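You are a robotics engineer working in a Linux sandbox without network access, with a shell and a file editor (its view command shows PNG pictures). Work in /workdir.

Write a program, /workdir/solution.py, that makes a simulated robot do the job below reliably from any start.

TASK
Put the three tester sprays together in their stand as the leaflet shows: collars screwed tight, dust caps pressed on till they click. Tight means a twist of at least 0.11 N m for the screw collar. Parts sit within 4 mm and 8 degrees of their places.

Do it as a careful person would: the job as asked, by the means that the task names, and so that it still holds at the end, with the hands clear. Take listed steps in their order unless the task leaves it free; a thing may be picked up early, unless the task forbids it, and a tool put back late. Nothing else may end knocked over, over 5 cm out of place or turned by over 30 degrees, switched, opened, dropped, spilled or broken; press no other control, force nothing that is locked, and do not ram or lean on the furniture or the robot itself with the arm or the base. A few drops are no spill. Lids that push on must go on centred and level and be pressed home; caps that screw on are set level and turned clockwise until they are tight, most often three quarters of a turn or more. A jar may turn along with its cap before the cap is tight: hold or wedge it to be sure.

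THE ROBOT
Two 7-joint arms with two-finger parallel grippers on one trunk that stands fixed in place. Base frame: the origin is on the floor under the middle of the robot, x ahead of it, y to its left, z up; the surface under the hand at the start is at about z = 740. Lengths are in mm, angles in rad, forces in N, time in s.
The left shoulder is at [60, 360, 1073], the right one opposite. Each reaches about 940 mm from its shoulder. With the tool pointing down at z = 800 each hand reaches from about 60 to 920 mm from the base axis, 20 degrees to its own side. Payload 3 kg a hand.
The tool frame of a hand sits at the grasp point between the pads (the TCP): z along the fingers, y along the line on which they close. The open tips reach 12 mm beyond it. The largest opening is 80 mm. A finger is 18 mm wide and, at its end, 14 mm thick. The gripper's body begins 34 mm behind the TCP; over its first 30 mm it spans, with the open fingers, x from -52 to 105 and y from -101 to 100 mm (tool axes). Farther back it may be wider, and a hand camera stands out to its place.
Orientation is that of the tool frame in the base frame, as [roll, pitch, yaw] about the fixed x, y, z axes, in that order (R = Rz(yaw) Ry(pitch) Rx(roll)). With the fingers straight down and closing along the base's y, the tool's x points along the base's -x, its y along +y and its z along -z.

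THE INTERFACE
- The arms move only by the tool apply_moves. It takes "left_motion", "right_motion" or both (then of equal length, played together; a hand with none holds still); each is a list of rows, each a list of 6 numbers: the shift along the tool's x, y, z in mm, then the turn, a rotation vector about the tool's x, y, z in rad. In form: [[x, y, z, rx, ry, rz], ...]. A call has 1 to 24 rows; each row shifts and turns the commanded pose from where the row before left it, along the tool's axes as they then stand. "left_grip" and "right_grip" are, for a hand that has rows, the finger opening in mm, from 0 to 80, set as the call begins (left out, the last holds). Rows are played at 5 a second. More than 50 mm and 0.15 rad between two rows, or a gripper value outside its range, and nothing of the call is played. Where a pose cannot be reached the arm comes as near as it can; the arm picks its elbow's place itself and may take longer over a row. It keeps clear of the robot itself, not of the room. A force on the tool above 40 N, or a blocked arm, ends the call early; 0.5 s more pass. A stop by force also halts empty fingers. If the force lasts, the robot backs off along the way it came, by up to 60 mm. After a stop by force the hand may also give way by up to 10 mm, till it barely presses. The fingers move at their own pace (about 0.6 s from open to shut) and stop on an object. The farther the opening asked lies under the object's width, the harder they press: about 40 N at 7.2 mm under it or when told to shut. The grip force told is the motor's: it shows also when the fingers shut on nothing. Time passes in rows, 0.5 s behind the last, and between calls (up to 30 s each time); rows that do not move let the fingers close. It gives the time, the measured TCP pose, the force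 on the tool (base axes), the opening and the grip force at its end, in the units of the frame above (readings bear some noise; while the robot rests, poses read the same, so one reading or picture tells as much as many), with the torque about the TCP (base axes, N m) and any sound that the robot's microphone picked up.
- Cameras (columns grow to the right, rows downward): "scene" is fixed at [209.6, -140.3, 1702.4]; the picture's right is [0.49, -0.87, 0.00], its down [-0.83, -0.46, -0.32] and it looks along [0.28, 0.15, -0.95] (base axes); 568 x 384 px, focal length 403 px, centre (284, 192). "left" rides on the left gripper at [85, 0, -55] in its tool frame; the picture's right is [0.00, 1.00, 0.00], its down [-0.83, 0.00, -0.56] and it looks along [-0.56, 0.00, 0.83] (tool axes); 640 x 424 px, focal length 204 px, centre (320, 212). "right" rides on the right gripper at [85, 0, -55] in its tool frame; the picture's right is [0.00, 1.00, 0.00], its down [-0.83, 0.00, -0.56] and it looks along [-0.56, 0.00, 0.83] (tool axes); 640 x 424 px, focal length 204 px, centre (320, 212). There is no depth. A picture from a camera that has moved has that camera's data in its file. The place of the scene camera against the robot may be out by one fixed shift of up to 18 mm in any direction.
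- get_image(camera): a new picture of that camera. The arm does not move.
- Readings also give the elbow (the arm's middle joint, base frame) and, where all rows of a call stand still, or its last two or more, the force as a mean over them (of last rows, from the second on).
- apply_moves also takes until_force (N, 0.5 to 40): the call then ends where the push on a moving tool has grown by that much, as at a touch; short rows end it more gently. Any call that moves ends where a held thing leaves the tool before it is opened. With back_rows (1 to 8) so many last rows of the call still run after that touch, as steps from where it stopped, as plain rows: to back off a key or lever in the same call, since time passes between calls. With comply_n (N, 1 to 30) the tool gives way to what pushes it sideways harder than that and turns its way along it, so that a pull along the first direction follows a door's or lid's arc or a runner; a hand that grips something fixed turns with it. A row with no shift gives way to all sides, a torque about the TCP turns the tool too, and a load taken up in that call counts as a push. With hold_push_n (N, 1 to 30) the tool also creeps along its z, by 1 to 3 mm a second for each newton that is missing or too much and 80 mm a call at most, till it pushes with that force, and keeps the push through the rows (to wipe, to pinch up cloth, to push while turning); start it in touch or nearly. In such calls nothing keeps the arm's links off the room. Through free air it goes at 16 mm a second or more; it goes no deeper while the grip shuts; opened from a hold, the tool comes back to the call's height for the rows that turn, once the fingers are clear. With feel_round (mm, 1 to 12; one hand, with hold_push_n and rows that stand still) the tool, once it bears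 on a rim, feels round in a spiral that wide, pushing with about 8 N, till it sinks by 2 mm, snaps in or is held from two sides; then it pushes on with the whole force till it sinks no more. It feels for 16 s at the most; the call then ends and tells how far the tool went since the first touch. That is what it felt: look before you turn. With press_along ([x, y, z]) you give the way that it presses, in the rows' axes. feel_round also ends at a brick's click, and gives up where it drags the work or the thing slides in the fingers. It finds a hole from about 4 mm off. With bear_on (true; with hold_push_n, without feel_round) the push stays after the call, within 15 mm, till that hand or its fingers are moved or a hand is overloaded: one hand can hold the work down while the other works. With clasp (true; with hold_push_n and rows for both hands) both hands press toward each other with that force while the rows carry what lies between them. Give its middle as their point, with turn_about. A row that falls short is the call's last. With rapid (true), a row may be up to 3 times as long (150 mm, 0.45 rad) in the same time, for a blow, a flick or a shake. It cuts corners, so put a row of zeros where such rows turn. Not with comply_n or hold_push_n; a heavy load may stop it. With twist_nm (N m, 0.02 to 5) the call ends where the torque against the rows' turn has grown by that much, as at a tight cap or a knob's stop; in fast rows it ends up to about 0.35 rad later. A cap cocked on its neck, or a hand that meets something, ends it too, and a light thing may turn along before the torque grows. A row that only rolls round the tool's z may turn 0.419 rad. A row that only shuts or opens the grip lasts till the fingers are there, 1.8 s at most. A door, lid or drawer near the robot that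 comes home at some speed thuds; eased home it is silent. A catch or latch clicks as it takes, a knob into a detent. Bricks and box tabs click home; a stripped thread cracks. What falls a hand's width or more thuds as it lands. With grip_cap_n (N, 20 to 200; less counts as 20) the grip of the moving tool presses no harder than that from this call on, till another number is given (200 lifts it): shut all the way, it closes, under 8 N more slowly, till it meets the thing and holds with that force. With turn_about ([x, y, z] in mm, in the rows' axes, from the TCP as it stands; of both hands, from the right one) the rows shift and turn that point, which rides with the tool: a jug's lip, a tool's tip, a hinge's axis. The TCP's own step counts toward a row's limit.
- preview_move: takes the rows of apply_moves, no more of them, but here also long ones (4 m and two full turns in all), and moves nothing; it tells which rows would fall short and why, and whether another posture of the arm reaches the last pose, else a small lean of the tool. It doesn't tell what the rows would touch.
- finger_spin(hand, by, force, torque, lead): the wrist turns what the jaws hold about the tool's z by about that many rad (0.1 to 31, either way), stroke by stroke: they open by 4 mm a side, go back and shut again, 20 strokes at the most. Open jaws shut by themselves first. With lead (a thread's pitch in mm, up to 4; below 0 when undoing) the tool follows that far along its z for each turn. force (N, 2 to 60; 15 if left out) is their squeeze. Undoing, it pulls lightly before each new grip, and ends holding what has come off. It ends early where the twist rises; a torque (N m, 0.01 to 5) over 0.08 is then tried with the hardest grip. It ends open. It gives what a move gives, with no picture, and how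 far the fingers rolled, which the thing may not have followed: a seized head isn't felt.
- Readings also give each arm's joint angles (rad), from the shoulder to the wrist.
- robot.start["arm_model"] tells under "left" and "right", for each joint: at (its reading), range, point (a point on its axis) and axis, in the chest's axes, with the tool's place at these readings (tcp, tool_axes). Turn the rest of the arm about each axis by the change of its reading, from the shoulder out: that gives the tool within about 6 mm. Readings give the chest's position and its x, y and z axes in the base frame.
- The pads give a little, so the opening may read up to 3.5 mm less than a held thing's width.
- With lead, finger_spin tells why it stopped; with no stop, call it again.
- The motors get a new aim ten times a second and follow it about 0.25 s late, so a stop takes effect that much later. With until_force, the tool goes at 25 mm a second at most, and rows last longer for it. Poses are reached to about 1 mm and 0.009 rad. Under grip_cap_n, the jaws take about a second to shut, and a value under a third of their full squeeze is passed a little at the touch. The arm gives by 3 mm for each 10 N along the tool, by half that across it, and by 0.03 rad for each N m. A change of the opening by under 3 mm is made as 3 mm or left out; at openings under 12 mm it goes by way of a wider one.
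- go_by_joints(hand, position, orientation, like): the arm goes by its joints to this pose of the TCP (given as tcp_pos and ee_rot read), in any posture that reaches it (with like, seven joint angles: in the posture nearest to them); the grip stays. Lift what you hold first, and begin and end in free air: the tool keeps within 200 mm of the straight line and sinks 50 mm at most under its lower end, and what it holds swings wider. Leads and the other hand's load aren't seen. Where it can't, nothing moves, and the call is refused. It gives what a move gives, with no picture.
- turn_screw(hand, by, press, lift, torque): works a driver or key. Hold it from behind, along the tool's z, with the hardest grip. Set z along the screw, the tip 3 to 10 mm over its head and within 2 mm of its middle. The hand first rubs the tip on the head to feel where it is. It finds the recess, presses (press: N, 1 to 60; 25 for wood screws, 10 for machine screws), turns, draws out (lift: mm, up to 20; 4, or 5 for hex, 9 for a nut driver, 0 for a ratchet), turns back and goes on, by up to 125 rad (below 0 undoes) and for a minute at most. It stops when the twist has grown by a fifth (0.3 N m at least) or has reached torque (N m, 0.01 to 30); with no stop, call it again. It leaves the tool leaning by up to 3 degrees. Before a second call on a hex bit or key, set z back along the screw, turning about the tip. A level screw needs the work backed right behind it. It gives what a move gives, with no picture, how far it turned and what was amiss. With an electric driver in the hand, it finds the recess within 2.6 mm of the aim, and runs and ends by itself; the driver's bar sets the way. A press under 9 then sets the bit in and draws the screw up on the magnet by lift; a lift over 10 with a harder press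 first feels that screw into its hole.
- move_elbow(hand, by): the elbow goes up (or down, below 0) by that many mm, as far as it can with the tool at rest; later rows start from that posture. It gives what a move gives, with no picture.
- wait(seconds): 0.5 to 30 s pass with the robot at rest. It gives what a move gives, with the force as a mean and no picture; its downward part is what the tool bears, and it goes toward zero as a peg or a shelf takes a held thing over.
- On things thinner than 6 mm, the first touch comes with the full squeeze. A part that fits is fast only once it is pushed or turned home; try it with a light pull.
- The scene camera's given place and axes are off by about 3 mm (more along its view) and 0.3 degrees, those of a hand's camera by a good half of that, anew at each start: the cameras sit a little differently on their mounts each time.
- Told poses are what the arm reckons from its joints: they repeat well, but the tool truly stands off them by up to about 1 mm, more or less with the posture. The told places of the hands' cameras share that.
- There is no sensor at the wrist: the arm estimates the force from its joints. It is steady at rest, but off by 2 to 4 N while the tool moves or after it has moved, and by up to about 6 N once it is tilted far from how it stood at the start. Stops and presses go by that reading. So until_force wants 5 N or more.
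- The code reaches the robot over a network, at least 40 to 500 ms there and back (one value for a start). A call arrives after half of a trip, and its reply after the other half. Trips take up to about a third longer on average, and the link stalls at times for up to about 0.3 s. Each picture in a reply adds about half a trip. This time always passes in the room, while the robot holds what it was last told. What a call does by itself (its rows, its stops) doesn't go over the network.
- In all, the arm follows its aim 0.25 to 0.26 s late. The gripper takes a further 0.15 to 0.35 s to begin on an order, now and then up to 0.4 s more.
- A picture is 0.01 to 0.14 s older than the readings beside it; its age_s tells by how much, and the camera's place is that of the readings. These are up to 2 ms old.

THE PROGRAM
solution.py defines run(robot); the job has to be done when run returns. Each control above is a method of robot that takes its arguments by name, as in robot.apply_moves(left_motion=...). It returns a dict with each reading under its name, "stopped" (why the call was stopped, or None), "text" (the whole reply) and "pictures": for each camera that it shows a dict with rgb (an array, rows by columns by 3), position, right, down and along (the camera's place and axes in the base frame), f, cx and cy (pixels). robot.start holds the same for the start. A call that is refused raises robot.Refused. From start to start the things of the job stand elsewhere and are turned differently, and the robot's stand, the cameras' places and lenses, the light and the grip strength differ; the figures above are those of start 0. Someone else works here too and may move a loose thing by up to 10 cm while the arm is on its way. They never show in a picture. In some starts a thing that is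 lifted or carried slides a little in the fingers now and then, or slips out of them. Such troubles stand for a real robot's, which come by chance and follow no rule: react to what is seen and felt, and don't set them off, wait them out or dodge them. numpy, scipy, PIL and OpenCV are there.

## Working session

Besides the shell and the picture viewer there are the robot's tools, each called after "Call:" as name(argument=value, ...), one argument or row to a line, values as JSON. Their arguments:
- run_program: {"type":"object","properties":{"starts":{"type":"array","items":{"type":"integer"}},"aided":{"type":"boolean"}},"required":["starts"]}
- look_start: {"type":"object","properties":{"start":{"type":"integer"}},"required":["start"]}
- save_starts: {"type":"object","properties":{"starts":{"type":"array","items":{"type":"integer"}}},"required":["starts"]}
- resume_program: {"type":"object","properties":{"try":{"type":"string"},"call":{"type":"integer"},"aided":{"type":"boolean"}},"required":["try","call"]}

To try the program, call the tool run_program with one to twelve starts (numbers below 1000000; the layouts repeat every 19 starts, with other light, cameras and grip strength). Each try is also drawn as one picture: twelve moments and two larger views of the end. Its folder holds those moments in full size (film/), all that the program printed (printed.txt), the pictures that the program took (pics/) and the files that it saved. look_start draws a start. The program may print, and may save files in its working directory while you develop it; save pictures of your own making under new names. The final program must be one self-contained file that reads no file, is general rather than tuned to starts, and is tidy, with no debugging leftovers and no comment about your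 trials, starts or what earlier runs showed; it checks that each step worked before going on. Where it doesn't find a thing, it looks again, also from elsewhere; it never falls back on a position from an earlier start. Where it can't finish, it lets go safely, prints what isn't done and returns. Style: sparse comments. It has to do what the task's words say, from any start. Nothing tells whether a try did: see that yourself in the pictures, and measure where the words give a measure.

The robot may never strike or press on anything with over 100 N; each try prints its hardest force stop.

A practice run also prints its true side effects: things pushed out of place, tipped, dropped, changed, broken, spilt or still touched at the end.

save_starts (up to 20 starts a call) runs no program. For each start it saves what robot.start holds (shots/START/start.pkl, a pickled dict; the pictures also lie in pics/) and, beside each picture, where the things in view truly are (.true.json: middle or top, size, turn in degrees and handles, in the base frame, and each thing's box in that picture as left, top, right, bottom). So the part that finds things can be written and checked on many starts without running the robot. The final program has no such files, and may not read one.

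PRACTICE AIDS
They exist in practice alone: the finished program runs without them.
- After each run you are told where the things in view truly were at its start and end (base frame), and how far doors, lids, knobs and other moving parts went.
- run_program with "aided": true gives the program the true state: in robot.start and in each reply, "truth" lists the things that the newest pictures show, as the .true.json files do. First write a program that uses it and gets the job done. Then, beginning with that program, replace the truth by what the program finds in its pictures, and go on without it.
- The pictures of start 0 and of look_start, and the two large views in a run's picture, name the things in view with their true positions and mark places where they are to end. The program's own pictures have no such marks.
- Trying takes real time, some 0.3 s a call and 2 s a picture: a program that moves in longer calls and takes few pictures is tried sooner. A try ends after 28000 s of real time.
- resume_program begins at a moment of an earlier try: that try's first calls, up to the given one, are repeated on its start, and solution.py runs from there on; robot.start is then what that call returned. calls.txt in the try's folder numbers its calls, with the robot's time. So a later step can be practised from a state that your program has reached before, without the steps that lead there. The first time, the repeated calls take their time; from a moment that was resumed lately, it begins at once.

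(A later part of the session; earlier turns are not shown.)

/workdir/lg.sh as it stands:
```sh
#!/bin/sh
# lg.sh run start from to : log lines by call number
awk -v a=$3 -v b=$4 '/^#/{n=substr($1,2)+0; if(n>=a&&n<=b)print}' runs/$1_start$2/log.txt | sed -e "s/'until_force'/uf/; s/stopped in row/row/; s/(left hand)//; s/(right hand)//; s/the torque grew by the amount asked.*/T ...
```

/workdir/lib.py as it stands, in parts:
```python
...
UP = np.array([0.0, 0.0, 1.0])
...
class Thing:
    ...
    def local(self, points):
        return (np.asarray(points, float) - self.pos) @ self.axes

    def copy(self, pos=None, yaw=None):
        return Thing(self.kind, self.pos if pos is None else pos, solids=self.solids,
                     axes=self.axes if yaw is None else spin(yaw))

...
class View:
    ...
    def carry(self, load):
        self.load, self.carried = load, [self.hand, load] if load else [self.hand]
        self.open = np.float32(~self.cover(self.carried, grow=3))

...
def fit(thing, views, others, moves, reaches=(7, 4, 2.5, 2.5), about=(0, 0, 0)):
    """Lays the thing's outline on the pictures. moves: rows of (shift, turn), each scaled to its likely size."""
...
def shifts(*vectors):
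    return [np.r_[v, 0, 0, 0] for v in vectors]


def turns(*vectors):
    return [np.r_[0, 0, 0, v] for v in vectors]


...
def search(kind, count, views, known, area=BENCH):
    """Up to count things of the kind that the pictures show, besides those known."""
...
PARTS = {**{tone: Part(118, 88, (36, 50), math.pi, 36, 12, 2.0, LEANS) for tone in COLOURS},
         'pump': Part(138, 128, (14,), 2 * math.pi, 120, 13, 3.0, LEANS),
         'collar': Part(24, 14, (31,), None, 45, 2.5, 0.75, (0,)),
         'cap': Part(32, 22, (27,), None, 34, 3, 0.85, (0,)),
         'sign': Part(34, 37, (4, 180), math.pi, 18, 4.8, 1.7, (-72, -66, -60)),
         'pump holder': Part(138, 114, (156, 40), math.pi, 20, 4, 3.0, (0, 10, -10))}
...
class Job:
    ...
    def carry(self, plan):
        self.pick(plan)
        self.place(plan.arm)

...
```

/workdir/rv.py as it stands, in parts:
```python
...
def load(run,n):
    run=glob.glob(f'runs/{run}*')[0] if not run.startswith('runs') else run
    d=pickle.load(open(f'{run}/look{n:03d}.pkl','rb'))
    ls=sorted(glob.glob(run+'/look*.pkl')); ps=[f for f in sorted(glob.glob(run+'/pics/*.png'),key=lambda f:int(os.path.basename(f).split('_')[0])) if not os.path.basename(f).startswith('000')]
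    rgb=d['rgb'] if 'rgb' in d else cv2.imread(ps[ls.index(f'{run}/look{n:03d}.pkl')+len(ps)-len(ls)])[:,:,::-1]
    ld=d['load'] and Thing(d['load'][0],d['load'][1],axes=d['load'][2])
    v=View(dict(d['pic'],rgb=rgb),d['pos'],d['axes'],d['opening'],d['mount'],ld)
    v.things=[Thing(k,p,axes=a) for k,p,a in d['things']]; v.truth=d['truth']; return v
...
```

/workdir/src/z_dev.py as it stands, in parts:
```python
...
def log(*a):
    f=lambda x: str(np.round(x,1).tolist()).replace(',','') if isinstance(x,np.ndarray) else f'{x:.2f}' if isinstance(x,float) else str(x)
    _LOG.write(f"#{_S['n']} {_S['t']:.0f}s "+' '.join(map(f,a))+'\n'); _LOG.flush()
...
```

```bash
cd /workdir && ./lg.sh 022 9 495 540 200; echo; ./lg.sh 022 30 325 365 200; ls runs/022_start9 | head -30; ls runs/022_start9/film
```

```text
#496 1006s   locate cap 1 True n 76 sh 0.97 0.98 d [0.1 -0.2] 3.5 at [709.4 -70.4 874.0] TRUE[-0.4 0.4 -1.0] dyaw -37.6
#496 1006s PICK sign right cost 13 at [575. -45. 750.] yaw -108 pitch -72 to [671.   8. 750.] seat real 1808
#497 1009s     r 11 {'grip': 18.0} [547.2 -129.7 820.7] yaw 2.660 F [-0.6 2.2 -1.1] Mz 0.09 op 18.40 
#498 1009s   locate sign 1 True n 87 sh 1.00 1.00 d [1.3 0.6] -0.1 at [576.7 -44.4 750.0] TRUE[-0.7 -0.6 0.0] dyaw -0.1
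#500 1014s   locate sign 2 True n 195 sh 0.94 0.95 d [1.5 1.6] -0.0 at [578.2 -42.8 750.0] TRUE[-2.2 -2.2 0.0] dyaw -0.1
#503 1019s     r 4 {uf: 8} [550.2 -127.1 786.9] yaw 1.257 F [-0.3 1.3 0.6] Mz 0.05 op 18.40 
#504 1020s     r 1 {'grip': 0.0} [550.1 -127.1 786.9] yaw 1.257 F [-0.5 1.2 0.6] Mz 0.02 op 3.60 
#505 1021s PLACE sign real 1827
#507 1024s   inhand sign n 0 sh 0.00 dfoot [0.0 -0.0 0.0] dpitch -0.0 before TRUE[-2.3 -2.9 -1.1] d after TRUE[-2.3 -2.9 -1.1] dyaw 0.1 tilt 1
#507 1024s   locate stand 1 True n 452 sh 0.68 0.69 d [1.7 -0.1] -0.2 at [699.9 7.3 740.0] TRUE[-0.9 1.7 0.0] dyaw 0.1
#509 1026s   inhand sign n 0 sh 0.00 dfoot [-0.0 0.0 0.0] dpitch 0.0 before TRUE[-1.8 -2.9 -1.5] d after TRUE[-1.8 -2.9 -1.5] dyaw 0.1 tilt 1
#509 1026s   locate stand 2 True n 1064 sh 0.65 0.63 d [0.1 -0.0] 0.1 at [699.9 7.3 740.0] TRUE[-0.9 1.7 0.0] dyaw 0.0
#509 1026s SINK  real 1839
#512 1032s     r 10 {uf: 6} [669.3 -80.6 794.6] yaw 1.529 F [-1.1 2.2 2.5] Mz -0.22 op 3.60 row 5 : TOUCH
#515 1035s     r 9 {uf: 6} [670.2 -79.4 794.6] yaw 1.529 F [-0.4 1.2 2.6] Mz -0.26 op 3.60 row 4 : TOUCH
#518 1039s     r 9 {uf: 6} [667.9 -81.1 794.8] yaw 1.527 F [0.3 1.5 2.3] Mz -0.07 op 3.60 row 4 : TOUCH
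#522 1044s     r 9 {uf: 6} [671.0 -82.2 794.6] yaw 1.529 F [-1.0 2.8 0.8] Mz -0.16 op 3.60 row 4 : TOUCH
#525 1048s     r 9 {uf: 6} [668.1 -77.5 786.5] yaw 1.529 F [-0.8 5.6 3.1] Mz -0.08 op 3.60 row 7 : TOUCH
#526 1050s     r 1 {'grip': 10.0} [666.4 -77.7 786.5] yaw 1.527 F [-5.3 2.7 3.9] Mz 0.03 op 9.40 
#528 1052s   locate sign 1 True n 116 sh 0.97 0.97 d [1.2 -0.0] -0.3 at [672.3 11.4 750.0] TRUE[-1.3 -2.4 0.0] dyaw 0.2
#529 1057s     r 23 {'grip': 80.0} [628.7 7.1 969.9] yaw -2.859 F [-1.1 1.2 -0.5] Mz 0.11 op 79.90 
#530 1057s   locate sign 1 True n 49 sh 0.41 0.43 d [5.1 -3.2] 0.0 at [676.2 8.2 750.0] TRUE[0.8 -3.2 0.0] dyaw 3.0
#530 1057s   locate cap 1 True n 79 sh 1.00 1.00 d [-4.0 -2.6] 0.0 at [711.5 82.0 874.0] TRUE[3.5 2.0 -1.0] dyaw 22.0
#530 1057s   locate cap 1 True n 58 sh 1.00 1.00 d [4.1 -0.7] 0.0 at [715.0 -71.0 874.0] TRUE[4.0 -1.0 -1.0] dyaw -30.9
#530 1057s   locate cap 1 True n 81 sh 1.00 1.00 d [-0.5 -0.1] 0.0 at [713.1 6.2 874.0] TRUE[3.9 0.8 -1.0] dyaw -43.8
#531 1062s END real 1899

#325 645s   locate sign 2 True n 185 sh 0.91 0.93 d [-1.7 0.3] 0.0 at [664.3 66.5 750.0] TRUE[0.7 -0.5 0.0] dyaw 0.3
#328 649s     r 4 {uf: 8} [666.0 -22.7 787.2] yaw 1.582 F [-0.8 1.7 0.7] Mz 0.13 op 17.80 
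#329 650s     r 1 {'grip': 0.0} [665.8 -22.8 787.0] yaw 1.582 F [-0.8 1.8 0.8] Mz 0.17 op 3.30 
#330 651s PLACE sign real 1300
#332 655s   inhand sign n 0 sh 0.00 dfoot [-0.0 0.0 0.0] dpitch 0.0 before TRUE[1.5 -1.9 -0.3] dy after TRUE[1.5 -1.9 -0.3] dyaw -0.4 tilt 1
#332 655s   locate stand 1 True n 525 sh 0.73 0.73 d [-0.7 0.1] 0.1 at [788.0 70.8 740.0] TRUE[1.0 0.2 0.0] dyaw -0.5
#334 657s   inhand sign n 0 sh 0.00 dfoot [0.0 -0.0 0.0] dpitch -0.0 before TRUE[1.3 -1.6 0.3] dya after TRUE[1.3 -1.6 0.3] dyaw -0.4
#334 657s   locate stand 2 True n 1069 sh 0.66 0.59 d [0.5 -0.1] 0.0 at [788.5 70.7 740.0] TRUE[0.5 0.3 0.0] dyaw -0.5
#334 657s SINK  real 1309
#337 662s     r 10 {uf: 6} [803.1 -21.2 787.1] yaw 1.414 F [0.1 1.9 1.2] Mz -0.06 op 3.30 row 8 : TOUCH
#338 663s     r 1 {'grip': 10.0} [804.2 -22.4 787.4] yaw 1.416 F [3.1 2.2 0.8] Mz -0.02 op 9.60 
#340 664s   locate sign 1 True n 116 sh 0.97 0.97 d [-1.8 0.3] -0.3 at [814.6 67.4 750.0] TRUE[1.4 -0.4 0.0] dyaw -0.1
#341 668s     r 23 {'grip': 80.0} [781.9 1.1 945.6] yaw 1.918 F [0.6 -0.3 1.7] Mz -0.04 op 79.90 
#341 668s WITHDRAW  real 1330
#343 670s     r 1 {'grip': 80.0} [781.9 1.5 945.7] yaw 1.929 F [-0.1 0.5 0.8] Mz 0.02 op 79.90 
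#344 671s SURVEY  real 1334
#345 675s     r 14 {'grip': 80.0} [400.2 -170.6 1044.0] yaw -3.137 F [-1.6 0.7 0.3] Mz -0.14 op 79.90 
#347 677s     r 8 {'grip': 80.0} [660.3 -170.2 1044.7] yaw -3.138 F [-0.1 0.3 0.1] Mz -0.01 op 79.90 
#349 680s     r 10 {'grip': 80.0} [559.6 -0.3 1044.8] yaw -2.086 F [0.2 0.6 0.8] Mz -0.07 op 79.90 
#352 687s     l 12 {'grip': 80.0} [400.1 170.1 1043.6] yaw -3.140 F [1.5 0.7 -0.4] Mz 0.11 op 79.50 
#354 689s     l 8 {'grip': 80.0} [660.1 169.5 1044.0] yaw 3.142 F [3.1 1.2 -1.0] Mz -0.07 op 79.50 
#356 692s     l 10 {'grip': 80.0} [559.4 -0.2 1044.6] yaw 2.089 F [2.4 0.4 -0.6] Mz 0.00 op 79.50 
#357 692s   locate pump holder 6 True n 671 sh 0.64 0.44 d [-0.6 0.6] 0.7 at [786.0 275.5 740.0] TRUE[-1.0 0.5 0.0] dyaw 0.1
#357 692s   locate stand 6 True n 1215 sh 0.66 0.62 d [-0.5 -0.3] -0.8 at [788.0 70.4 740.0] TRUE[-0.0 0.6 0.0] dyaw 0.3
#358 697s     l 9 {'grip': 80.0} [717.0 70.2 968.8] yaw 2.932 F [1.1 1.4 -1.4] Mz -0.01 op 79.50 
#359 697s   locate sign 1 False n 19 sh 0.68 0.72 d [0.0 0.0] 0.0 at [815.9 66.5 750.0] TRUE[-0.9 -0.5 0.0] dyaw 0.4
#359 697s WITHDRAW  real 1370
#361 698s     l 1 {'grip': 80.0} [716.9 70.2 968.9] yaw 2.931 F [1.2 1.5 -1.7] Mz -0.01 op 79.50 
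#362 700s SURVEY  real 1373
#363 703s     l 10 {'grip': 80.0} [400.1 170.8 1043.1] yaw 3.142 F [1.3 1.1 -1.0] Mz 0.03 op 79.50 
#365 705s     l 8 {'grip': 80.0} [659.9 170.0 1045.4] yaw 3.140 F [1.1 0.8 -0.6] Mz 0.05 op 79.50 
calls.txt
film
film.png
log.txt
look003.pkl
look005.pkl
look007.pkl
look010.pkl
look012.pkl
look014.pkl
look016.pkl
look018.pkl
look023.pkl
look025.pkl
look029.pkl
look032.pkl
look034.pkl
look039.pkl
look041.pkl
look045.pkl
look047.pkl
look049.pkl
look054.pkl
look056.pkl
look060.pkl
look062.pkl
look064.pkl
look070.pkl
look072.pkl
look074.pkl
00_0s.png
01_61s.png
02_93s.png
03_135s.png
04_193s.png
05_274s.png
06_338s.png
07_470s.png
08_654s.png
09_854s.png
10_948s.png
11_1062s.png
```

```bash
cd /workdir && grep -n "^34[0-3]" runs/022_start30/calls.txt | cut -c1-900; cat runs/022_start30/printed.txt | head; python3 - <<'E'
import json
d=json.load(open('runs/022_start30/state341w.json'))
print(d['arms'][0]['aim'])
E
./lg.sh 022 30 365 400 160
```

```text
340:340 664.3 s get_image
341:341 667.6 s apply_moves
342:342 668.5 s apply_moves
343:343 670.0 s apply_moves
Trouble: the right arm fell short.
Trouble: the sign seems to have left its place.
All parts are in place.
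[[781.9, 1.1, 945.6], -1.2174655847336775, -0.9390185289746328]
#365 705s     l 8 {'grip': 80.0} [659.9 170.0 1045.4] yaw 3.140 F [1.1 0.8 -0.6] Mz 0.05 op 79.50 
#367 708s     l 10 {'grip': 80.0} [559.7 -0.6 1045.6] yaw 2.089 F [0.8 0.2 0.3] Mz 0.06 op 79.50 
#370 715s     r 12 {'grip': 80.0} [401.7 -170.3 1045.0] yaw -3.141 F [-1.7 -0.5 -0.5] Mz -0.02 op 79.90 
#372 717s     r 8 {'grip': 80.0} [661.5 -171.1 1045.5] yaw -3.141 F [-1.0 0.5 0.0] Mz 0.05 op 79.90 
#374 720s     r 10 {'grip': 80.0} [561.2 -0.6 1045.7] yaw -2.096 F [0.3 1.0 0.8] Mz -0.11 op 79.90 
#375 720s   locate pump holder 6 True n 675 sh 0.65 0.77 d [-0.1 0.2] 0.0 at [785.9 275.7 740.0] 
#375 720s   locate stand 6 True n 1187 sh 0.65 0.72 d [-0.2 -0.2] 0.0 at [787.8 70.2 740.0] TRUE[0.2 0.8 0.0] dyaw 0.3
#375 720s   locate sign 6 True n 65 sh 0.70 0.83 d [-1.1 -0.6] 0.4 at [814.8 65.8 750.0] TRUE[0.2 0.2 0.0] dyaw -0.0
#376 724s     r 8 {'grip': 80.0} [719.8 69.7 971.0] yaw -2.852 F [-0.3 0.7 -0.4] Mz -0.03 op 79.90 
#377 724s   locate cap 1 True n 80 sh 1.00 1.00 d [-0.7 -0.1] 0.0 at [788.0 150.4 874.0] TRUE[0.0 -0.4 0.0] dyaw -29.5
#377 724s   locate cap 1 True n 84 sh 1.00 1.00 d [-0.7 -0.4] 0.0 at [774.3 72.2 874.0] TRUE[1.7 -0.2 -1.0] dyaw -7.7
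#377 724s   locate cap 1 True n 98 sh 1.00 1.00 d [-0.3 1.9] 0.0 at [761.5 -3.0 874.0] TRUE[1.5 -1.0 -1.0] dyaw 31.2
#378 729s END real 1413
```

```bash
cd /workdir && cat slides.py rv.py; ls runs | tr '\n' ' ' | cut -c1-3000; du -sh runs
```

```text
import re,sys,glob
for f in sorted(glob.glob(f'runs/{sys.argv[1]}_start*/log.txt')):
    for l in open(f):
        m=re.search(r'inhand (.*?) n .* before TRUE\[(\S+) (\S+) ([-\d.]+)',l)
        if m:
            d=[float(x) for x in m.groups()[1:]]; t=re.search(r'tilt (\d+)',l)
            if max(map(abs,d))>2.6 or t and int(t[1])>2: print(f.split('/')[1][4:],re.sub(r' dy\w* ?\S* after',' after',l.strip())[:150])
from tv import *
import sys,os
def load(run,n):
    run=glob.glob(f'runs/{run}*')[0] if not run.startswith('runs') else run
    d=pickle.load(open(f'{run}/look{n:03d}.pkl','rb'))
    ls=sorted(glob.glob(run+'/look*.pkl')); ps=[f for f in sorted(glob.glob(run+'/pics/*.png'),key=lambda f:int(os.path.basename(f).split('_')[0])) if not os.path.basename(f).startswith('000')]
    rgb=d['rgb'] if 'rgb' in d else cv2.imread(ps[ls.index(f'{run}/look{n:03d}.pkl')+len(ps)-len(ls)])[:,:,::-1]
    ld=d['load'] and Thing(d['load'][0],d['load'][1],axes=d['load'][2])
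    v=View(dict(d['pic'],rgb=rgb),d['pos'],d['axes'],d['opening'],d['mount'],ld)
    v.things=[Thing(k,p,axes=a) for k,p,a in d['things']]; v.truth=d['truth']; return v
def draw(v,near=70,sc=3,r=(90,100),at=None,marks=True):
    c=v.hand.world([0,0,25]) if at is None else at
    T=[t for t in v.things if norm((t.pos-v.hand.pos)[:2])<near]+([v.load] if v.load else [])
    im=overlay(v,[],sc,around(v,c,r),rot=False); x0,y0=around(v,c,r)[:2]
    for t in T*marks:
        ol=v.outline(t,v.things)
        for tone,pts,n in ol:
            for q in v.project(t.world(pts)): cv2.circle(im,tuple(np.round(((q-[x0,y0])*sc-.5)*8).astype(int)),7,(0,0,255),-1,cv2.LINE_AA,3)
        for q in v.edges(t,ol,2.5)[2]: cv2.circle(im,tuple(np.round(((q-[x0,y0])*sc-.5)*8).astype(int)),7,(0,255,255),-1,cv2.LINE_AA,3)
    return im[::-1,::-1]
if __name__=='__main__':
    grid([draw(load(sys.argv[1],int(n))) for n in sys.argv[2:]],3)
002_start1 003_start0 004_start0 005_start0 006_start0 007_start0 008_start0 009_start0 010_start0 011_start0 012_start0 013_start0 013_start1 013_start2 013_start3 013_start4 013_start5 013_start6 013_start7 013_start8 013_start9 014_start10 014_start11 014_start12 014_start13 014_start14 014_start15 014_start16 014_start17 014_start18 015_start7 016_start7 017_start0 018_start0 019_start0 019_start1 019_start2 019_start3 020_start0 020_start10 020_start11 020_start12 020_start15 020_start16 020_start4 020_start5 020_start6 020_start7 020_start8 020_start9 021_start19 021_start20 021_start21 021_start22 021_start23 021_start24 021_start25 021_start26 021_start27 021_start28 021_start29 021_start30 022_start10 022_start16 022_start19 022_start23 022_start24 022_start26 022_start29 022_start30 022_start8 022_start9 
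1.8G	runs
```

```bash
cd /workdir && export OMP_NUM_THREADS=1 && python3 slides.py 020 | head -30; python3 slides.py 021 | head -20;  python3 slides.py 022 | head -40; python3 rv.py 022_start19 72 74 170 172
```

```text
start0 #292 536s   inhand collar n 100 sh 1.00 dfoot [-0.2 -0.0 3.2] dpitch 0.0 before TRUE[0.5 -0.3 -2.8] after TRUE[0.3 -0.1 0.3] dyaw 58.2 tilt 0
start16 #434 690s   inhand sign n 99 sh 0.95 dfoot [5.1 -0.0 -3.4] dpitch 0.3 before TRUE[-0.5 -2.9 -1.3] d after TRUE[-0.6 -1.3 -7.2] dyaw 0.1 tilt 0
start16 #436 692s   inhand sign n 93 sh 0.89 dfoot [1.9 -0.0 -0.1] dpitch 1.1 before TRUE[-0.8 -1.4 -7.3] d after TRUE[-0.8 -1.9 -9.1] dyaw 0.1 tilt 0
start16 #506 779s   inhand sign n 98 sh 0.92 dfoot [4.2 -0.0 -1.2] dpitch 2.7 before TRUE[-1.4 -0.8 -6.1] d after TRUE[-1.4 -0.9 -10.5] dyaw -0.1 tilt 2
start16 #508 781s   inhand sign n 101 sh 0.94 dfoot [2.0 -0.0 2.7] dpitch 1.4 before TRUE[-1.1 -1.2 -10.7]  after TRUE[-1.0 -4.4 -11.8] dyaw -0.1 tilt 2
start16 #581 870s   inhand sign n 93 sh 0.86 dfoot [-0.1 -0.0 0.7] dpitch 0.2 before TRUE[-0.7 -4.0 -12.9]  after TRUE[-0.7 -4.7 -12.5] dyaw 0.1 tilt 1
start16 #583 872s   inhand sign n 95 sh 0.88 dfoot [-0.3 -0.0 1.1] dpitch 0.1 before TRUE[-0.5 -5.5 -12.4]  after TRUE[-0.4 -6.4 -11.8] dyaw 0.5 tilt 1
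start5 #355 667s   inhand sign n 0 sh 0.00 dfoot [0.0 0.0 -0.0] dpitch -0.0 before TRUE[-0.7 -12.0 -29.4] after TRUE[-0.7 -12.0 -29.4] dyaw 0.5 tilt 19
start5 #357 669s   inhand sign n 10 sh 0.14 dfoot [75.6 -0.0 -27.5] dpitch 48.8 before TRUE[-2.1 -6.1 -15.5]  after TRUE[-2.1 -6.1 -15.5] dyaw 1.3 tilt 9
start6 #348 594s   inhand sign n 98 sh 0.92 dfoot [0.9 -0.0 -0.9] dpitch 0.6 before TRUE[-0.1 0.3 -7.9] after TRUE[-0.1 0.9 -9.1] dyaw 0.3 tilt 1
start6 #420 690s   inhand sign n 41 sh 0.37 dfoot [36.4 -0.0 -7.2] dpitch 23.5 before TRUE[-1.1 3.3 4.8] after TRUE[-1.1 3.3 4.8] dyaw 1.0 tilt 9
start6 #422 692s   inhand sign n 56 sh 0.51 dfoot [37.1 -0.0 -7.4] dpitch 23.9 before TRUE[-1.7 2.7 5.0] after TRUE[-1.8 5.4 -31.1] dyaw 0.5 tilt 9
start7 #58 112s   inhand green n 103 sh 0.67 dfoot [1.8 0.0 -1.0] dpitch 1.3 before TRUE[-0.9 -2.9 0.3] after TRUE[-1.0 -0.9 -0.0] dyaw -0.3 tilt 0
start7 #404 820s   inhand sign n 100 sh 0.99 dfoot [-0.8 -0.0 -2.5] dpitch -0.4 before TRUE[0.6 -4.9 -0.6] after TRUE[0.5 -2.3 -0.6] dyaw -0.4 tilt 1
start8 #62 132s   inhand cap n 100 sh 0.83 dfoot [-2.0 -0.0 -0.8] dpitch -0.1 before TRUE[2.8 0.5 0.2] after TRUE[0.7 0.1 0.1] dyaw 11.0 tilt 0
start9 #245 499s   inhand pump holder n 97 sh 0.83 dfoot [0.1 -0.0 -0.0] dpitch -0.1 before TRUE[0.8 -0.1 -3.2] after TRUE[0.7 -0.1 -3.2] dyaw -0.2 tilt 0
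start9 #281 558s   inhand pump holder n 99 sh 0.85 dfoot [-0.0 0.0 0.1] dpitch -0.3 before TRUE[0.7 -0.1 -4.3] after TRUE[0.8 -0.0 -4.3] dyaw -0.3 tilt 0
start19 #43 82s   inhand green n 114 sh 0.67 dfoot [-0.6 -0.0 0.2] dpitch -0.1 before TRUE[0.4 0.4 3.1] after TRUE[0.5 1.0 3.3] dyaw -0.2 tilt 0
start10 #390 858s   inhand sign n 0 sh 0.00 dfoot [0.0 -0.0 0.0] dpitch -0.0 before TRUE[2.7 -1.7 -0.1] after TRUE[2.7 -1.7 -0.1] dyaw -0.7 tilt 0
start19 #72 156s   inhand pump n 0 sh 0.00 dfoot [0.0 -0.0 0.0] dpitch 0.0 before TRUE[-1.1 -1.1 -16.3]  after TRUE[-1.1 -1.1 -16.3] dyaw 8.7 tilt 1
start19 #74 160s   inhand pump n 0 sh 0.00 dfoot [0.0 0.0 -0.0] dpitch 0.0 before TRUE[-0.7 -0.1 -16.4]  after TRUE[-0.7 -0.1 -16.4] dyaw 8.0 tilt 1
start19 #170 306s   inhand pump n 0 sh 0.00 dfoot [0.0 -0.0 0.0] dpitch 0.0 before TRUE[-0.6 -1.1 -20.8]  after TRUE[-0.6 -1.1 -20.8] dyaw 14.5 tilt 1
start19 #172 310s   inhand pump n 0 sh 0.00 dfoot [0.0 -0.0 -0.0] dpitch 0.0 before TRUE[-1.3 -1.2 -20.0]  after TRUE[-1.3 -1.2 -20.0] dyaw 14.6 tilt 0
start19 #269 460s   inhand pump n 0 sh 0.00 dfoot [0.0 -0.0 -0.0] dpitch 0.0 before TRUE[0.1 1.8 -19.3] after TRUE[0.1 1.8 -19.3] dyaw 14.6 tilt 2
start29 #320 659s   inhand sign n 0 sh 0.00 dfoot [0.0 -0.0 0.0] dpitch -0.0 before TRUE[0.6 -2.4 -4.5] after TRUE[0.6 -2.4 -4.5] dyaw 0.7 tilt 3
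start29 #322 662s   inhand sign n 0 sh 0.00 dfoot [-0.0 -0.0 -0.0] dpitch 0.0 before TRUE[-0.2 -2.6 -4.1] d after TRUE[-0.2 -2.6 -4.1] dyaw 0.7 tilt 3
start8 #116 287s   inhand pump n 0 sh 0.00 dfoot [0.0 -0.0 0.0] dpitch 0.0 before TRUE[-1.1 -2.8 -4.3] d after TRUE[-1.1 -2.8 -4.3] dyaw -1.6 tilt 0
start8 #118 291s   inhand pump n 0 sh 0.00 dfoot [-0.0 0.0 0.0] dpitch -0.0 before TRUE[-2.4 -0.7 -4.0] d after TRUE[-2.4 -0.7 -4.0] dyaw -19.0 tilt 0
start8 #314 714s   inhand cap n 105 sh 0.88 dfoot [2.2 -0.0 -0.2] dpitch 0.0 before TRUE[-0.7 -2.9 0.2] after TRUE[-1.4 -0.8 -0.0] dyaw -49.0 tilt 0
start8 #383 834s   inhand sign n 0 sh 0.00 dfoot [-0.0 -0.0 0.0] dpitch -0.0 before TRUE[0.8 -3.1 -4.9] after TRUE[0.8 -3.1 -4.9] dyaw 0.1 tilt 3
start8 #385 836s   inhand sign n 0 sh 0.00 dfoot [-0.0 0.0 0.0] dpitch -0.0 before TRUE[0.9 -3.5 -4.5] after TRUE[0.9 -3.5 -4.5] dyaw 0.1 tilt 3
start9 #41 103s   inhand pump holder n 110 sh 0.88 dfoot [0.1 0.0 0.3] dpitch -0.2 before TRUE[-0.8 -0.1 -3.6] d after TRUE[-0.7 -0.1 -3.3] dyaw 0.3 tilt 0
start9 #115 246s   inhand pump holder n 107 sh 0.85 dfoot [0.0 -0.0 0.0] dpitch -0.1 before TRUE[0.2 -0.4 -3.8] after TRUE[0.2 -0.4 -3.8] dyaw 0.3 tilt 0
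start9 #147 308s   inhand orange n 118 sh 0.67 dfoot [0.3 -0.0 0.2] dpitch 0.6 before TRUE[-0.2 0.7 3.0] after TRUE[-0.2 1.0 3.2] dyaw -0.2 tilt 0
start9 #507 1024s   inhand sign n 0 sh 0.00 dfoot [0.0 -0.0 0.0] dpitch -0.0 before TRUE[-2.3 -2.9 -1.1] d after TRUE[-2.3 -2.9 -1.1] dyaw 0.1 tilt 1
start9 #509 1026s   inhand sign n 0 sh 0.00 dfoot [-0.0 0.0 0.0] dpitch 0.0 before TRUE[-1.8 -2.9 -1.5] d after TRUE[-1.8 -2.9 -1.5] dyaw 0.1 tilt 1
```

View /workdir/v/a.png

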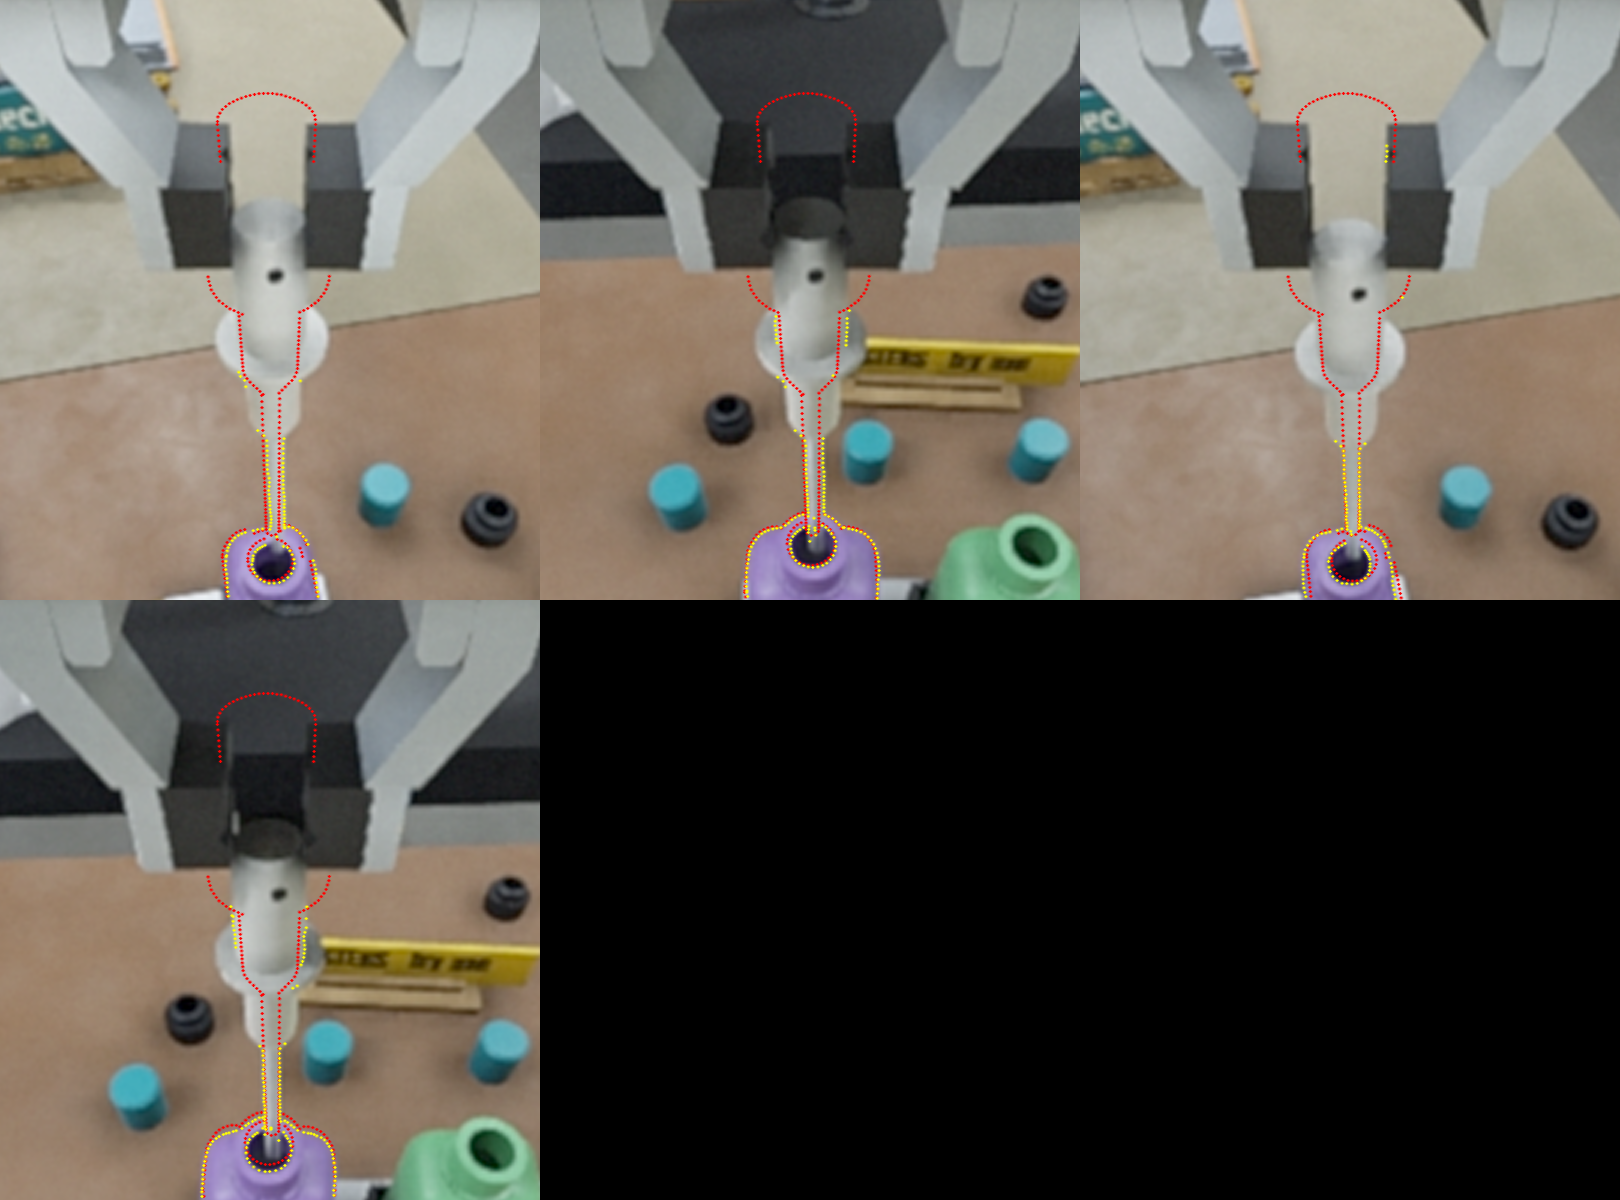

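```bash
cd /workdir && ./lg.sh 022 19 60 84 190; echo ...;  ./lg.sh 022 19 160 172 190; echo ...; ./lg.sh 022 19 258 275 190; grep -c "inhand pump n" runs/022_start19/log.txt; grep "inhand pump n" runs/022_start19/log.txt | cut -c1-140
```

```text
#60 128s     l 14 {uf: 6} [614.3 -59.9 837.5] yaw 1.519 F [-0.9 -1.9 0.5] Mz -0.07 op 35.60 row 12 : TOUCH
#61 130s     l 1 {'grip': 45.0} [614.0 -59.0 837.6] yaw 1.519 F [-1.4 -1.5 0.1] Mz 0.00 op 44.60 
#63 132s   locate purple 1 True n 125 sh 0.74 0.75 d [-0.9 0.0] -0.7 at [613.5 -59.5 750.0] TRUE[0.5 -0.5 0.0] dyaw -0.4
#63 132s PICK pump left cost 7 at [551. 234. 754.] yaw -1 pitch 0 to [614. -59. 760.] seat real 257
#64 141s     l 24 {'grip': 36.0} [551.0 234.3 928.2] yaw -1.768 F [-0.1 -1.7 -0.9] Mz -0.14 op 35.60 
#65 141s   locate pump 1 True n 80 sh 0.71 0.72 d [3.0 0.2] 0.0 at [554.3 234.6 754.0] TRUE[-1.3 -0.6 0.0] dyaw 0.4
#67 145s   locate pump 2 True n 149 sh 0.79 0.91 d [-0.2 -0.8] 0.0 at [554.1 233.8 754.0] TRUE[-1.1 0.2 0.0] dyaw 0.4
#68 148s     l 7 {uf: 8} [553.7 234.1 881.6] yaw 3.119 F [-0.4 1.5 1.2] Mz 0.06 op 35.60 
#69 150s     l 1 {'grip': 0.0} [553.6 234.0 881.5] yaw 3.117 F [-0.3 1.5 1.3] Mz 0.05 op 13.30 
#70 152s PLACE pump real 279
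#72 156s   inhand pump n 0 sh 0.00 dfoot [0.0 -0.0 0.0] dpitch 0.0 before TRUE[-1.1 -1.1 -16.3]  after TRUE[-1.1 -1.1 -16.3] dyaw 8.7 tilt 1
#72 156s   locate stand 1 True n 770 sh 0.88 0.88 d [-0.4 0.5] 0.0 at [630.5 18.8 740.0] TRUE[0.5 -2.8 0.0] dyaw -0.1
#74 160s   inhand pump n 0 sh 0.00 dfoot [0.0 0.0 -0.0] dpitch 0.0 before TRUE[-0.7 -0.1 -16.4]  after TRUE[-0.7 -0.1 -16.4] dyaw 8.0 tilt 1
#74 160s   locate stand 2 True n 1447 sh 0.78 0.72 d [0.5 0.2] 0.0 at [631.0 19.0 740.0] TRUE[-0.0 -3.0 0.0] dyaw -0.1
#74 160s   locate purple 2 True n 194 sh 0.85 0.87 d [-0.8 0.3] -0.9 at [613.9 -58.6 750.0] TRUE[0.1 -1.4 0.0] dyaw -0.2
#74 160s SINK  real 297
#75 166s     l 17 {uf: 6} [615.4 -59.1 903.9] yaw -0.053 F [-1.3 -3.3 -0.9] Mz -0.01 op 11.90 row 9 : TOUCH
#78 170s     l 11 {uf: 6} [612.5 -58.4 904.1] yaw -0.052 F [-2.0 -0.8 0.7] Mz 0.02 op 11.90 row 3 : TOUCH
#81 174s     l 11 {uf: 6} [615.7 -56.7 904.1] yaw -0.045 F [-1.4 -1.4 0.6] Mz -0.04 op 11.90 row 4 : TOUCH
#84 178s     l 11 {uf: 6} [614.3 -62.5 904.0] yaw -0.054 F [-1.0 0.0 1.1] Mz -0.23 op 11.90 row 3 : TOUCH
...
#162 288s     r 12 {'grip': 80.0} [399.2 -170.3 1044.7] yaw 3.138 F [1.1 1.5 0.1] Mz -0.10 op 79.90 
#164 291s     r 8 {'grip': 80.0} [659.9 -170.6 1044.5] yaw 3.142 F [0.9 2.1 -0.5] Mz -0.06 op 79.90 
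#166 294s     r 10 {'grip': 80.0} [559.1 -0.3 1044.9] yaw -2.094 F [1.3 0.3 -0.2] Mz -0.10 op 79.90 
#167 294s   locate pump holder 6 True n 640 sh 0.64 0.60 d [-0.3 -0.7] -0.1 at [599.0 232.4 740.0] 
#167 294s   locate stand 6 True n 2026 sh 0.71 0.74 d [-1.0 -1.2] -0.0 at [630.0 17.8 740.0] TRUE[1.0 -1.8 0.0] dyaw -0.1
#167 294s   locate sign 6 True n 467 sh 0.98 1.00 d [0.1 0.0] -0.0 at [444.7 24.0 750.0] TRUE[1.3 -1.0 0.0] dyaw -0.3
#167 294s   locate cap 6 True n 228 sh 0.93 0.90 d [0.0 0.1] 0.0 at [505.0 -22.8 740.0] TRUE[1.0 -0.2 0.0] dyaw -20.0
#167 294s   locate cap 6 True n 248 sh 0.95 0.98 d [0.2 0.0] 0.0 at [508.7 79.6 740.0] TRUE[1.3 -0.6 0.0] dyaw -40.0
#167 294s   locate cap 6 True n 303 sh 0.94 0.92 d [0.1 -0.0] 0.0 at [530.5 -132.1 740.0] TRUE[0.5 0.1 0.0] dyaw 21.0
#167 294s   locate collar 6 True n 169 sh 0.87 0.88 d [0.1 -0.0] 0.0 at [362.0 218.0 740.0] TRUE[2.0 0.0 0.0] dyaw 85.0
#167 294s   locate collar 6 True n 188 sh 0.83 1.00 d [-0.1 0.2] 0.0 at [470.6 -105.8 740.0] TRUE[0.4 -1.2 0.0] dyaw 59.0
#167 294s   locate collar 6 True n 151 sh 0.80 0.85 d [0.3 0.1] 0.0 at [372.1 122.2 740.0] TRUE[0.9 0.8 0.0] dyaw -48.0
#167 294s PLACE pump real 557
#170 306s   inhand pump n 0 sh 0.00 dfoot [0.0 -0.0 0.0] dpitch 0.0 before TRUE[-0.6 -1.1 -20.8]  after TRUE[-0.6 -1.1 -20.8] dyaw 14.5 tilt 1
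#170 306s   locate stand 1 True n 750 sh 0.80 0.80 d [0.6 1.0] 0.0 at [630.6 18.8 740.0] TRUE[0.4 -2.8 0.0] dyaw -0.1
#172 310s   inhand pump n 0 sh 0.00 dfoot [0.0 -0.0 -0.0] dpitch 0.0 before TRUE[-1.3 -1.2 -20.0]  after TRUE[-1.3 -1.2 -20.0] dyaw 14.6
#172 310s   locate stand 2 True n 1418 sh 0.77 0.73 d [0.6 0.2] -0.0 at [631.2 19.0 740.0] TRUE[-0.2 -3.0 0.0] dyaw -0.1
#172 310s   locate purple 2 True n 195 sh 0.90 0.87 d [0.9 -0.5] 0.8 at [614.8 -59.1 750.0] TRUE[0.2 -0.9 0.0] dyaw 0.1
#172 310s SINK  real 582
...
#261 442s     r 12 {'grip': 80.0} [399.7 -170.1 1046.0] yaw 3.138 F [1.2 1.6 -1.4] Mz -0.11 op 79.90 
#263 444s     r 8 {'grip': 80.0} [659.6 -170.9 1044.6] yaw -3.142 F [1.3 1.2 -0.4] Mz -0.11 op 79.90 
#265 448s     r 10 {'grip': 80.0} [560.0 -0.7 1045.5] yaw -2.096 F [-0.4 0.3 -1.0] Mz -0.05 op 79.90 
#266 448s   locate pump holder 6 True n 638 sh 0.64 0.60 d [-0.0 -0.0] -0.0 at [599.0 232.4 740.0] 
#266 448s   locate stand 6 True n 2087 sh 0.71 0.68 d [-1.2 -1.3] 0.0 at [630.0 17.7 740.0] TRUE[1.0 -1.7 0.0] dyaw -0.1
#266 448s   locate sign 6 True n 468 sh 0.98 1.00 d [-0.0 -0.2] -0.0 at [444.7 23.8 750.0] TRUE[1.3 -0.8 0.0] dyaw -0.3
#266 448s   locate cap 6 True n 229 sh 0.93 0.88 d [-0.0 0.0] 0.0 at [505.0 -22.8 740.0] TRUE[1.0 -0.2 0.0] dyaw -20.0
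#266 448s   locate cap 6 True n 251 sh 0.96 1.00 d [-0.0 0.1] 0.0 at [508.7 79.7 740.0] TRUE[1.3 -0.7 0.0] dyaw -40.0
#266 448s   locate cap 6 True n 301 sh 0.94 0.90 d [-0.1 0.1] 0.0 at [530.4 -132.0 740.0] TRUE[0.6 -0.0 0.0] dyaw 21.0
#266 448s   locate collar 6 True n 167 sh 0.86 0.87 d [-0.1 -0.1] 0.0 at [361.8 217.8 740.0] TRUE[2.2 0.2 0.0] dyaw 85.0
#266 448s   locate collar 6 True n 196 sh 0.87 1.00 d [0.0 -0.2] 0.0 at [470.6 -106.0 740.0] TRUE[0.4 -1.0 0.0] dyaw 59.0
#266 448s   locate collar 6 True n 154 sh 0.81 0.86 d [-0.2 -0.2] 0.0 at [371.9 122.0 740.0] TRUE[1.1 1.0 0.0] dyaw -48.0
#266 448s PLACE pump real 836
#269 460s   inhand pump n 0 sh 0.00 dfoot [0.0 -0.0 -0.0] dpitch 0.0 before TRUE[0.1 1.8 -19.3] dy after TRUE[0.1 1.8 -19.3] dyaw 14.6 tilt 2
#269 460s   locate stand 1 True n 735 sh 0.83 0.83 d [0.5 1.0] 0.0 at [630.5 18.7 740.0] TRUE[0.5 -2.7 0.0] dyaw -0.1
#270 463s     l 12 {} [613.7 -60.0 1014.6] yaw 0.574 F [-1.4 0.2 -0.4] Mz -0.07 op 0.00 heard: thud | row 6 : the held thing left the tool; the commanded pose is now the measured one
#270 463s TROUBLE in place the left arm was stopped: row 6 : the held thing left the tool; the commanded pose is now the measured one
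#270 463s WITHDRAW  real 854
#272 465s     l 1 {'grip': 12.0} [613.6 -60.0 1014.6] yaw 0.574 F [-1.0 -0.1 0.0] Mz -0.09 op 11.90 
#273 467s SURVEY  real 858
#274 472s     l 21 {'grip': 80.0} [400.4 169.7 1044.6] yaw 3.142 F [-0.8 -3.6 1.0] Mz -0.17 op 79.90 
9
#72 156s   inhand pump n 0 sh 0.00 dfoot [0.0 -0.0 0.0] dpitch 0.0 before TRUE[-1.1 -1.1 -16.3]  after TRUE[-1.1 -1.1 -16.3] dyaw 8.7 tilt 1
#74 160s   inhand pump n 0 sh 0.00 dfoot [0.0 0.0 -0.0] dpitch 0.0 before TRUE[-0.7 -0.1 -16.4]  after TRUE[-0.7 -0.1 -16.4] dyaw 8.0 tilt 1
#170 306s   inhand pump n 0 sh 0.00 dfoot [0.0 -0.0 0.0] dpitch 0.0 before TRUE[-0.6 -1.1 -20.8]  after TRUE[-0.6 -1.1 -20.8] dyaw 14.5 tilt
#172 310s   inhand pump n 0 sh 0.00 dfoot [0.0 -0.0 -0.0] dpitch 0.0 before TRUE[-1.3 -1.2 -20.0]  after TRUE[-1.3 -1.2 -20.0] dyaw 14.6 til
#269 460s   inhand pump n 0 sh 0.00 dfoot [0.0 -0.0 -0.0] dpitch 0.0 before TRUE[0.1 1.8 -19.3] dy after TRUE[0.1 1.8 -19.3] dyaw 14.6 tilt 
#296 522s   inhand pump n 0 sh 0.00 dfoot [0.0 -0.0 0.0] dpitch 0.0 before TRUE[-0.1 -0.5 0.2] dy after TRUE[-0.1 -0.5 0.2] dyaw -0.2 tilt 0
#298 526s   inhand pump n 0 sh 0.00 dfoot [0.0 0.0 -0.0] dpitch 0.0 before TRUE[-0.1 -1.5 -0.2] d after TRUE[-0.1 -1.5 -0.2] dyaw 0.6 tilt 0
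#312 562s   inhand pump n 0 sh 0.00 dfoot [-0.0 0.0 -0.0] dpitch -0.0 before TRUE[0.2 -0.0 0.7] dya after TRUE[0.2 -0.0 0.7] dyaw 0.6 tilt 0
#314 567s   inhand pump n 0 sh 0.00 dfoot [-0.0 -0.0 0.0] dpitch -0.0 before TRUE[-0.3 -1.1 0.7] dy after TRUE[-0.3 -1.1 0.7] dyaw 0.1 tilt 
```

```bash
cd /workdir && export OMP_NUM_THREADS=1 && cp -r src bak/src022 && cat > t8.py <<'E'
from rv import *
import re,time,multiprocessing as mp
from lib import *
def slid(view):
    load,(x,y,z)=view.load,view.hand.axes.T
    moves = shifts(1.5*z) + (shifts(0.5 * x) + turns((0.015 if PARTS[load.kind].symmetry else 0.003) * y))*(load.kind!='pump')
    out=[]
    for slide in range(0,21,4):
        trial=load.copy(load.pos-slide*UP); view.carry(trial)
        m=fit(trial,[view],[],moves,about=trial.local(view.hand.pos))
        out.append((m.merit*(1 if slide else 1.15),m.points,m.share,(trial.pos-load.pos)[2]))
    return out
def one(a):
    run,n,kind,tz=a
    v=load(run,n)
    if v.load is None or v.load.fallen and v.load.axes[2,2]<0.8: return None
    t=time.time(); o=slid(v); b=max(o)
    return run,n,kind,tz,b,o[0],time.time()-t
jobs=[]
for f in sorted(glob.glob('runs/022_start*/log.txt')):
    for l in open(f):
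        m=re.search(r'#(\d+) .*inhand (.*?) n .* before TRUE\[(\S+) (\S+) ([-\d.]+)',l)
        if m and m[2] not in('sign',): jobs.append((f.rsplit('/',1)[0],int(m[1]),m[2],float(m[5])))
if len(sys.argv)>1: jobs=[j for j in jobs if j[2]==sys.argv[1]]
R=[r for r in mp.Pool(2).map(one,jobs) if r]
import collections
for k in sorted({r[2] for r in R}):
    e=np.array([r[4][3]-r[3] for r in R if r[2]==k]); print(k,len(e),'err mean %.1f sd %.1f max %.1f'%(e.mean(),e.std(),abs(e).max()),'t %.2f'%np.mean([r[6] for r in R if r[2]==k]), 'min share %.2f'%min(r[4][2] for r in R if r[2]==k))
for r in R:
    if abs(r[4][3]-r[3])>2.5 or abs(r[3])>4: print(r[0][5:],r[1],r[2],r[3],np.round(r[4],2),np.round(r[5],2))
E
python3 t8.py
```

```text
cap 62 err mean -0.7 sd 0.6 max 2.0 t 0.09 min share 0.65
collar 72 err mean -0.5 sd 0.6 max 1.7 t 0.11 min share 0.56
green 20 err mean -0.8 sd 1.5 max 4.0 t 0.16 min share 0.60
orange 20 err mean -2.1 sd 1.3 max 3.6 t 0.17 min share 0.53
pump 63 err mean -1.0 sd 1.4 max 7.9 t 0.14 min share 0.28
pump holder 4 err mean 3.7 sd 0.4 max 4.3 t 0.18 min share 0.83
purple 20 err mean -1.0 sd 1.2 max 2.6 t 0.16 min share 0.62
022_start10 61 orange 0.2 [ 24.97 119.     0.69  -3.01] [18.67 92.    0.69 -0.47]
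022_start10 63 orange 0.2 [ 40.38 124.     0.72  -2.68] [ 40.38 124.     0.72  -2.68]
022_start16 73 orange 2.0 [ 43.08 133.     0.68  -1.18] [ 43.08 133.     0.68  -1.18]
022_start19 55 purple 1.6 [ 22.97 103.     0.67  -1.03] [21.97 90.    0.73  2.23]
022_start19 72 pump -16.3 [  3.34  46.     0.28 -17.46] [ 0.43 25.    0.17 -7.52]
022_start19 74 pump -16.4 [  7.24  83.     0.52 -18.41] [ 0.48 32.    0.19 -3.56]
022_start19 170 pump -20.8 [ 35.36 115.     0.71 -22.05] [11.84 50.    0.32 -8.09]
022_start19 172 pump -20.0 [ 32.24 108.     0.66 -22.98] [ 7.93 44.    0.26 -1.38]
022_start19 269 pump -19.3 [  4.77  84.     0.52 -23.06] [ 0.79 41.    0.27 -7.49]
022_start19 296 pump 0.2 [ 33.42 109.     0.65  -2.38] [ 33.42 109.     0.65  -2.38]
022_start19 298 pump -0.2 [19.48 94.    0.57 -2.89] [19.48 94.    0.57 -2.89]
022_start19 312 pump 0.7 [38.94 95.    0.57 -2.45] [38.94 95.    0.57 -2.45]
022_start19 314 pump 0.7 [26.42 97.    0.58 -2.64] [26.42 97.    0.58 -2.64]
022_start23 41 orange -0.2 [ 22.78 111.     0.65  -3.45] [16.65 84.    0.64  0.48]
022_start23 43 orange -0.8 [ 32.39 115.     0.67  -4.39] [24.49 89.    0.67 -0.21]
022_start24 111 pump -0.4 [13.6  69.    0.38  2.53] [13.6  69.    0.38  2.53]
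022_start26 54 green 0.6 [ 46.18 117.     0.71  -3.42] [ 43.78 121.     0.76  -0.99]
022_start26 74 orange 1.9 [ 48.6  134.     0.7   -1.13] [ 48.6  134.     0.7   -1.13]
022_start8 116 pump -4.3 [ 17.89 117.     0.7   -5.07] [ 17.89 117.     0.7   -5.07]
022_start8 118 pump -4.0 [  7.35  81.     0.48 -11.94] [ 3.87 62.    0.34  2.53]
022_start9 39 pump holder -0.4 [ 32.67 104.     0.83   3.88] [ 32.67 104.     0.83   3.88]
022_start9 41 pump holder -3.6 [ 43.82 110.     0.88  -0.3 ] [ 43.82 110.     0.88  -0.3 ]
022_start9 113 pump holder 0.1 [ 36.29 108.     0.86   3.58] [ 36.29 108.     0.86   3.58]
022_start9 115 pump holder -3.8 [4.205e+01 1.070e+02 8.500e-01 1.000e-02] [4.205e+01 1.070e+02 8.500e-01 1.000e-02]
022_start9 145 orange -0.1 [ 32.88 119.     0.68  -3.05] [ 32.88 119.     0.68  -3.05]
022_start9 147 orange 3.0 [ 38.42 118.     0.67  -0.19] [ 38.42 118.     0.67  -0.19]
```

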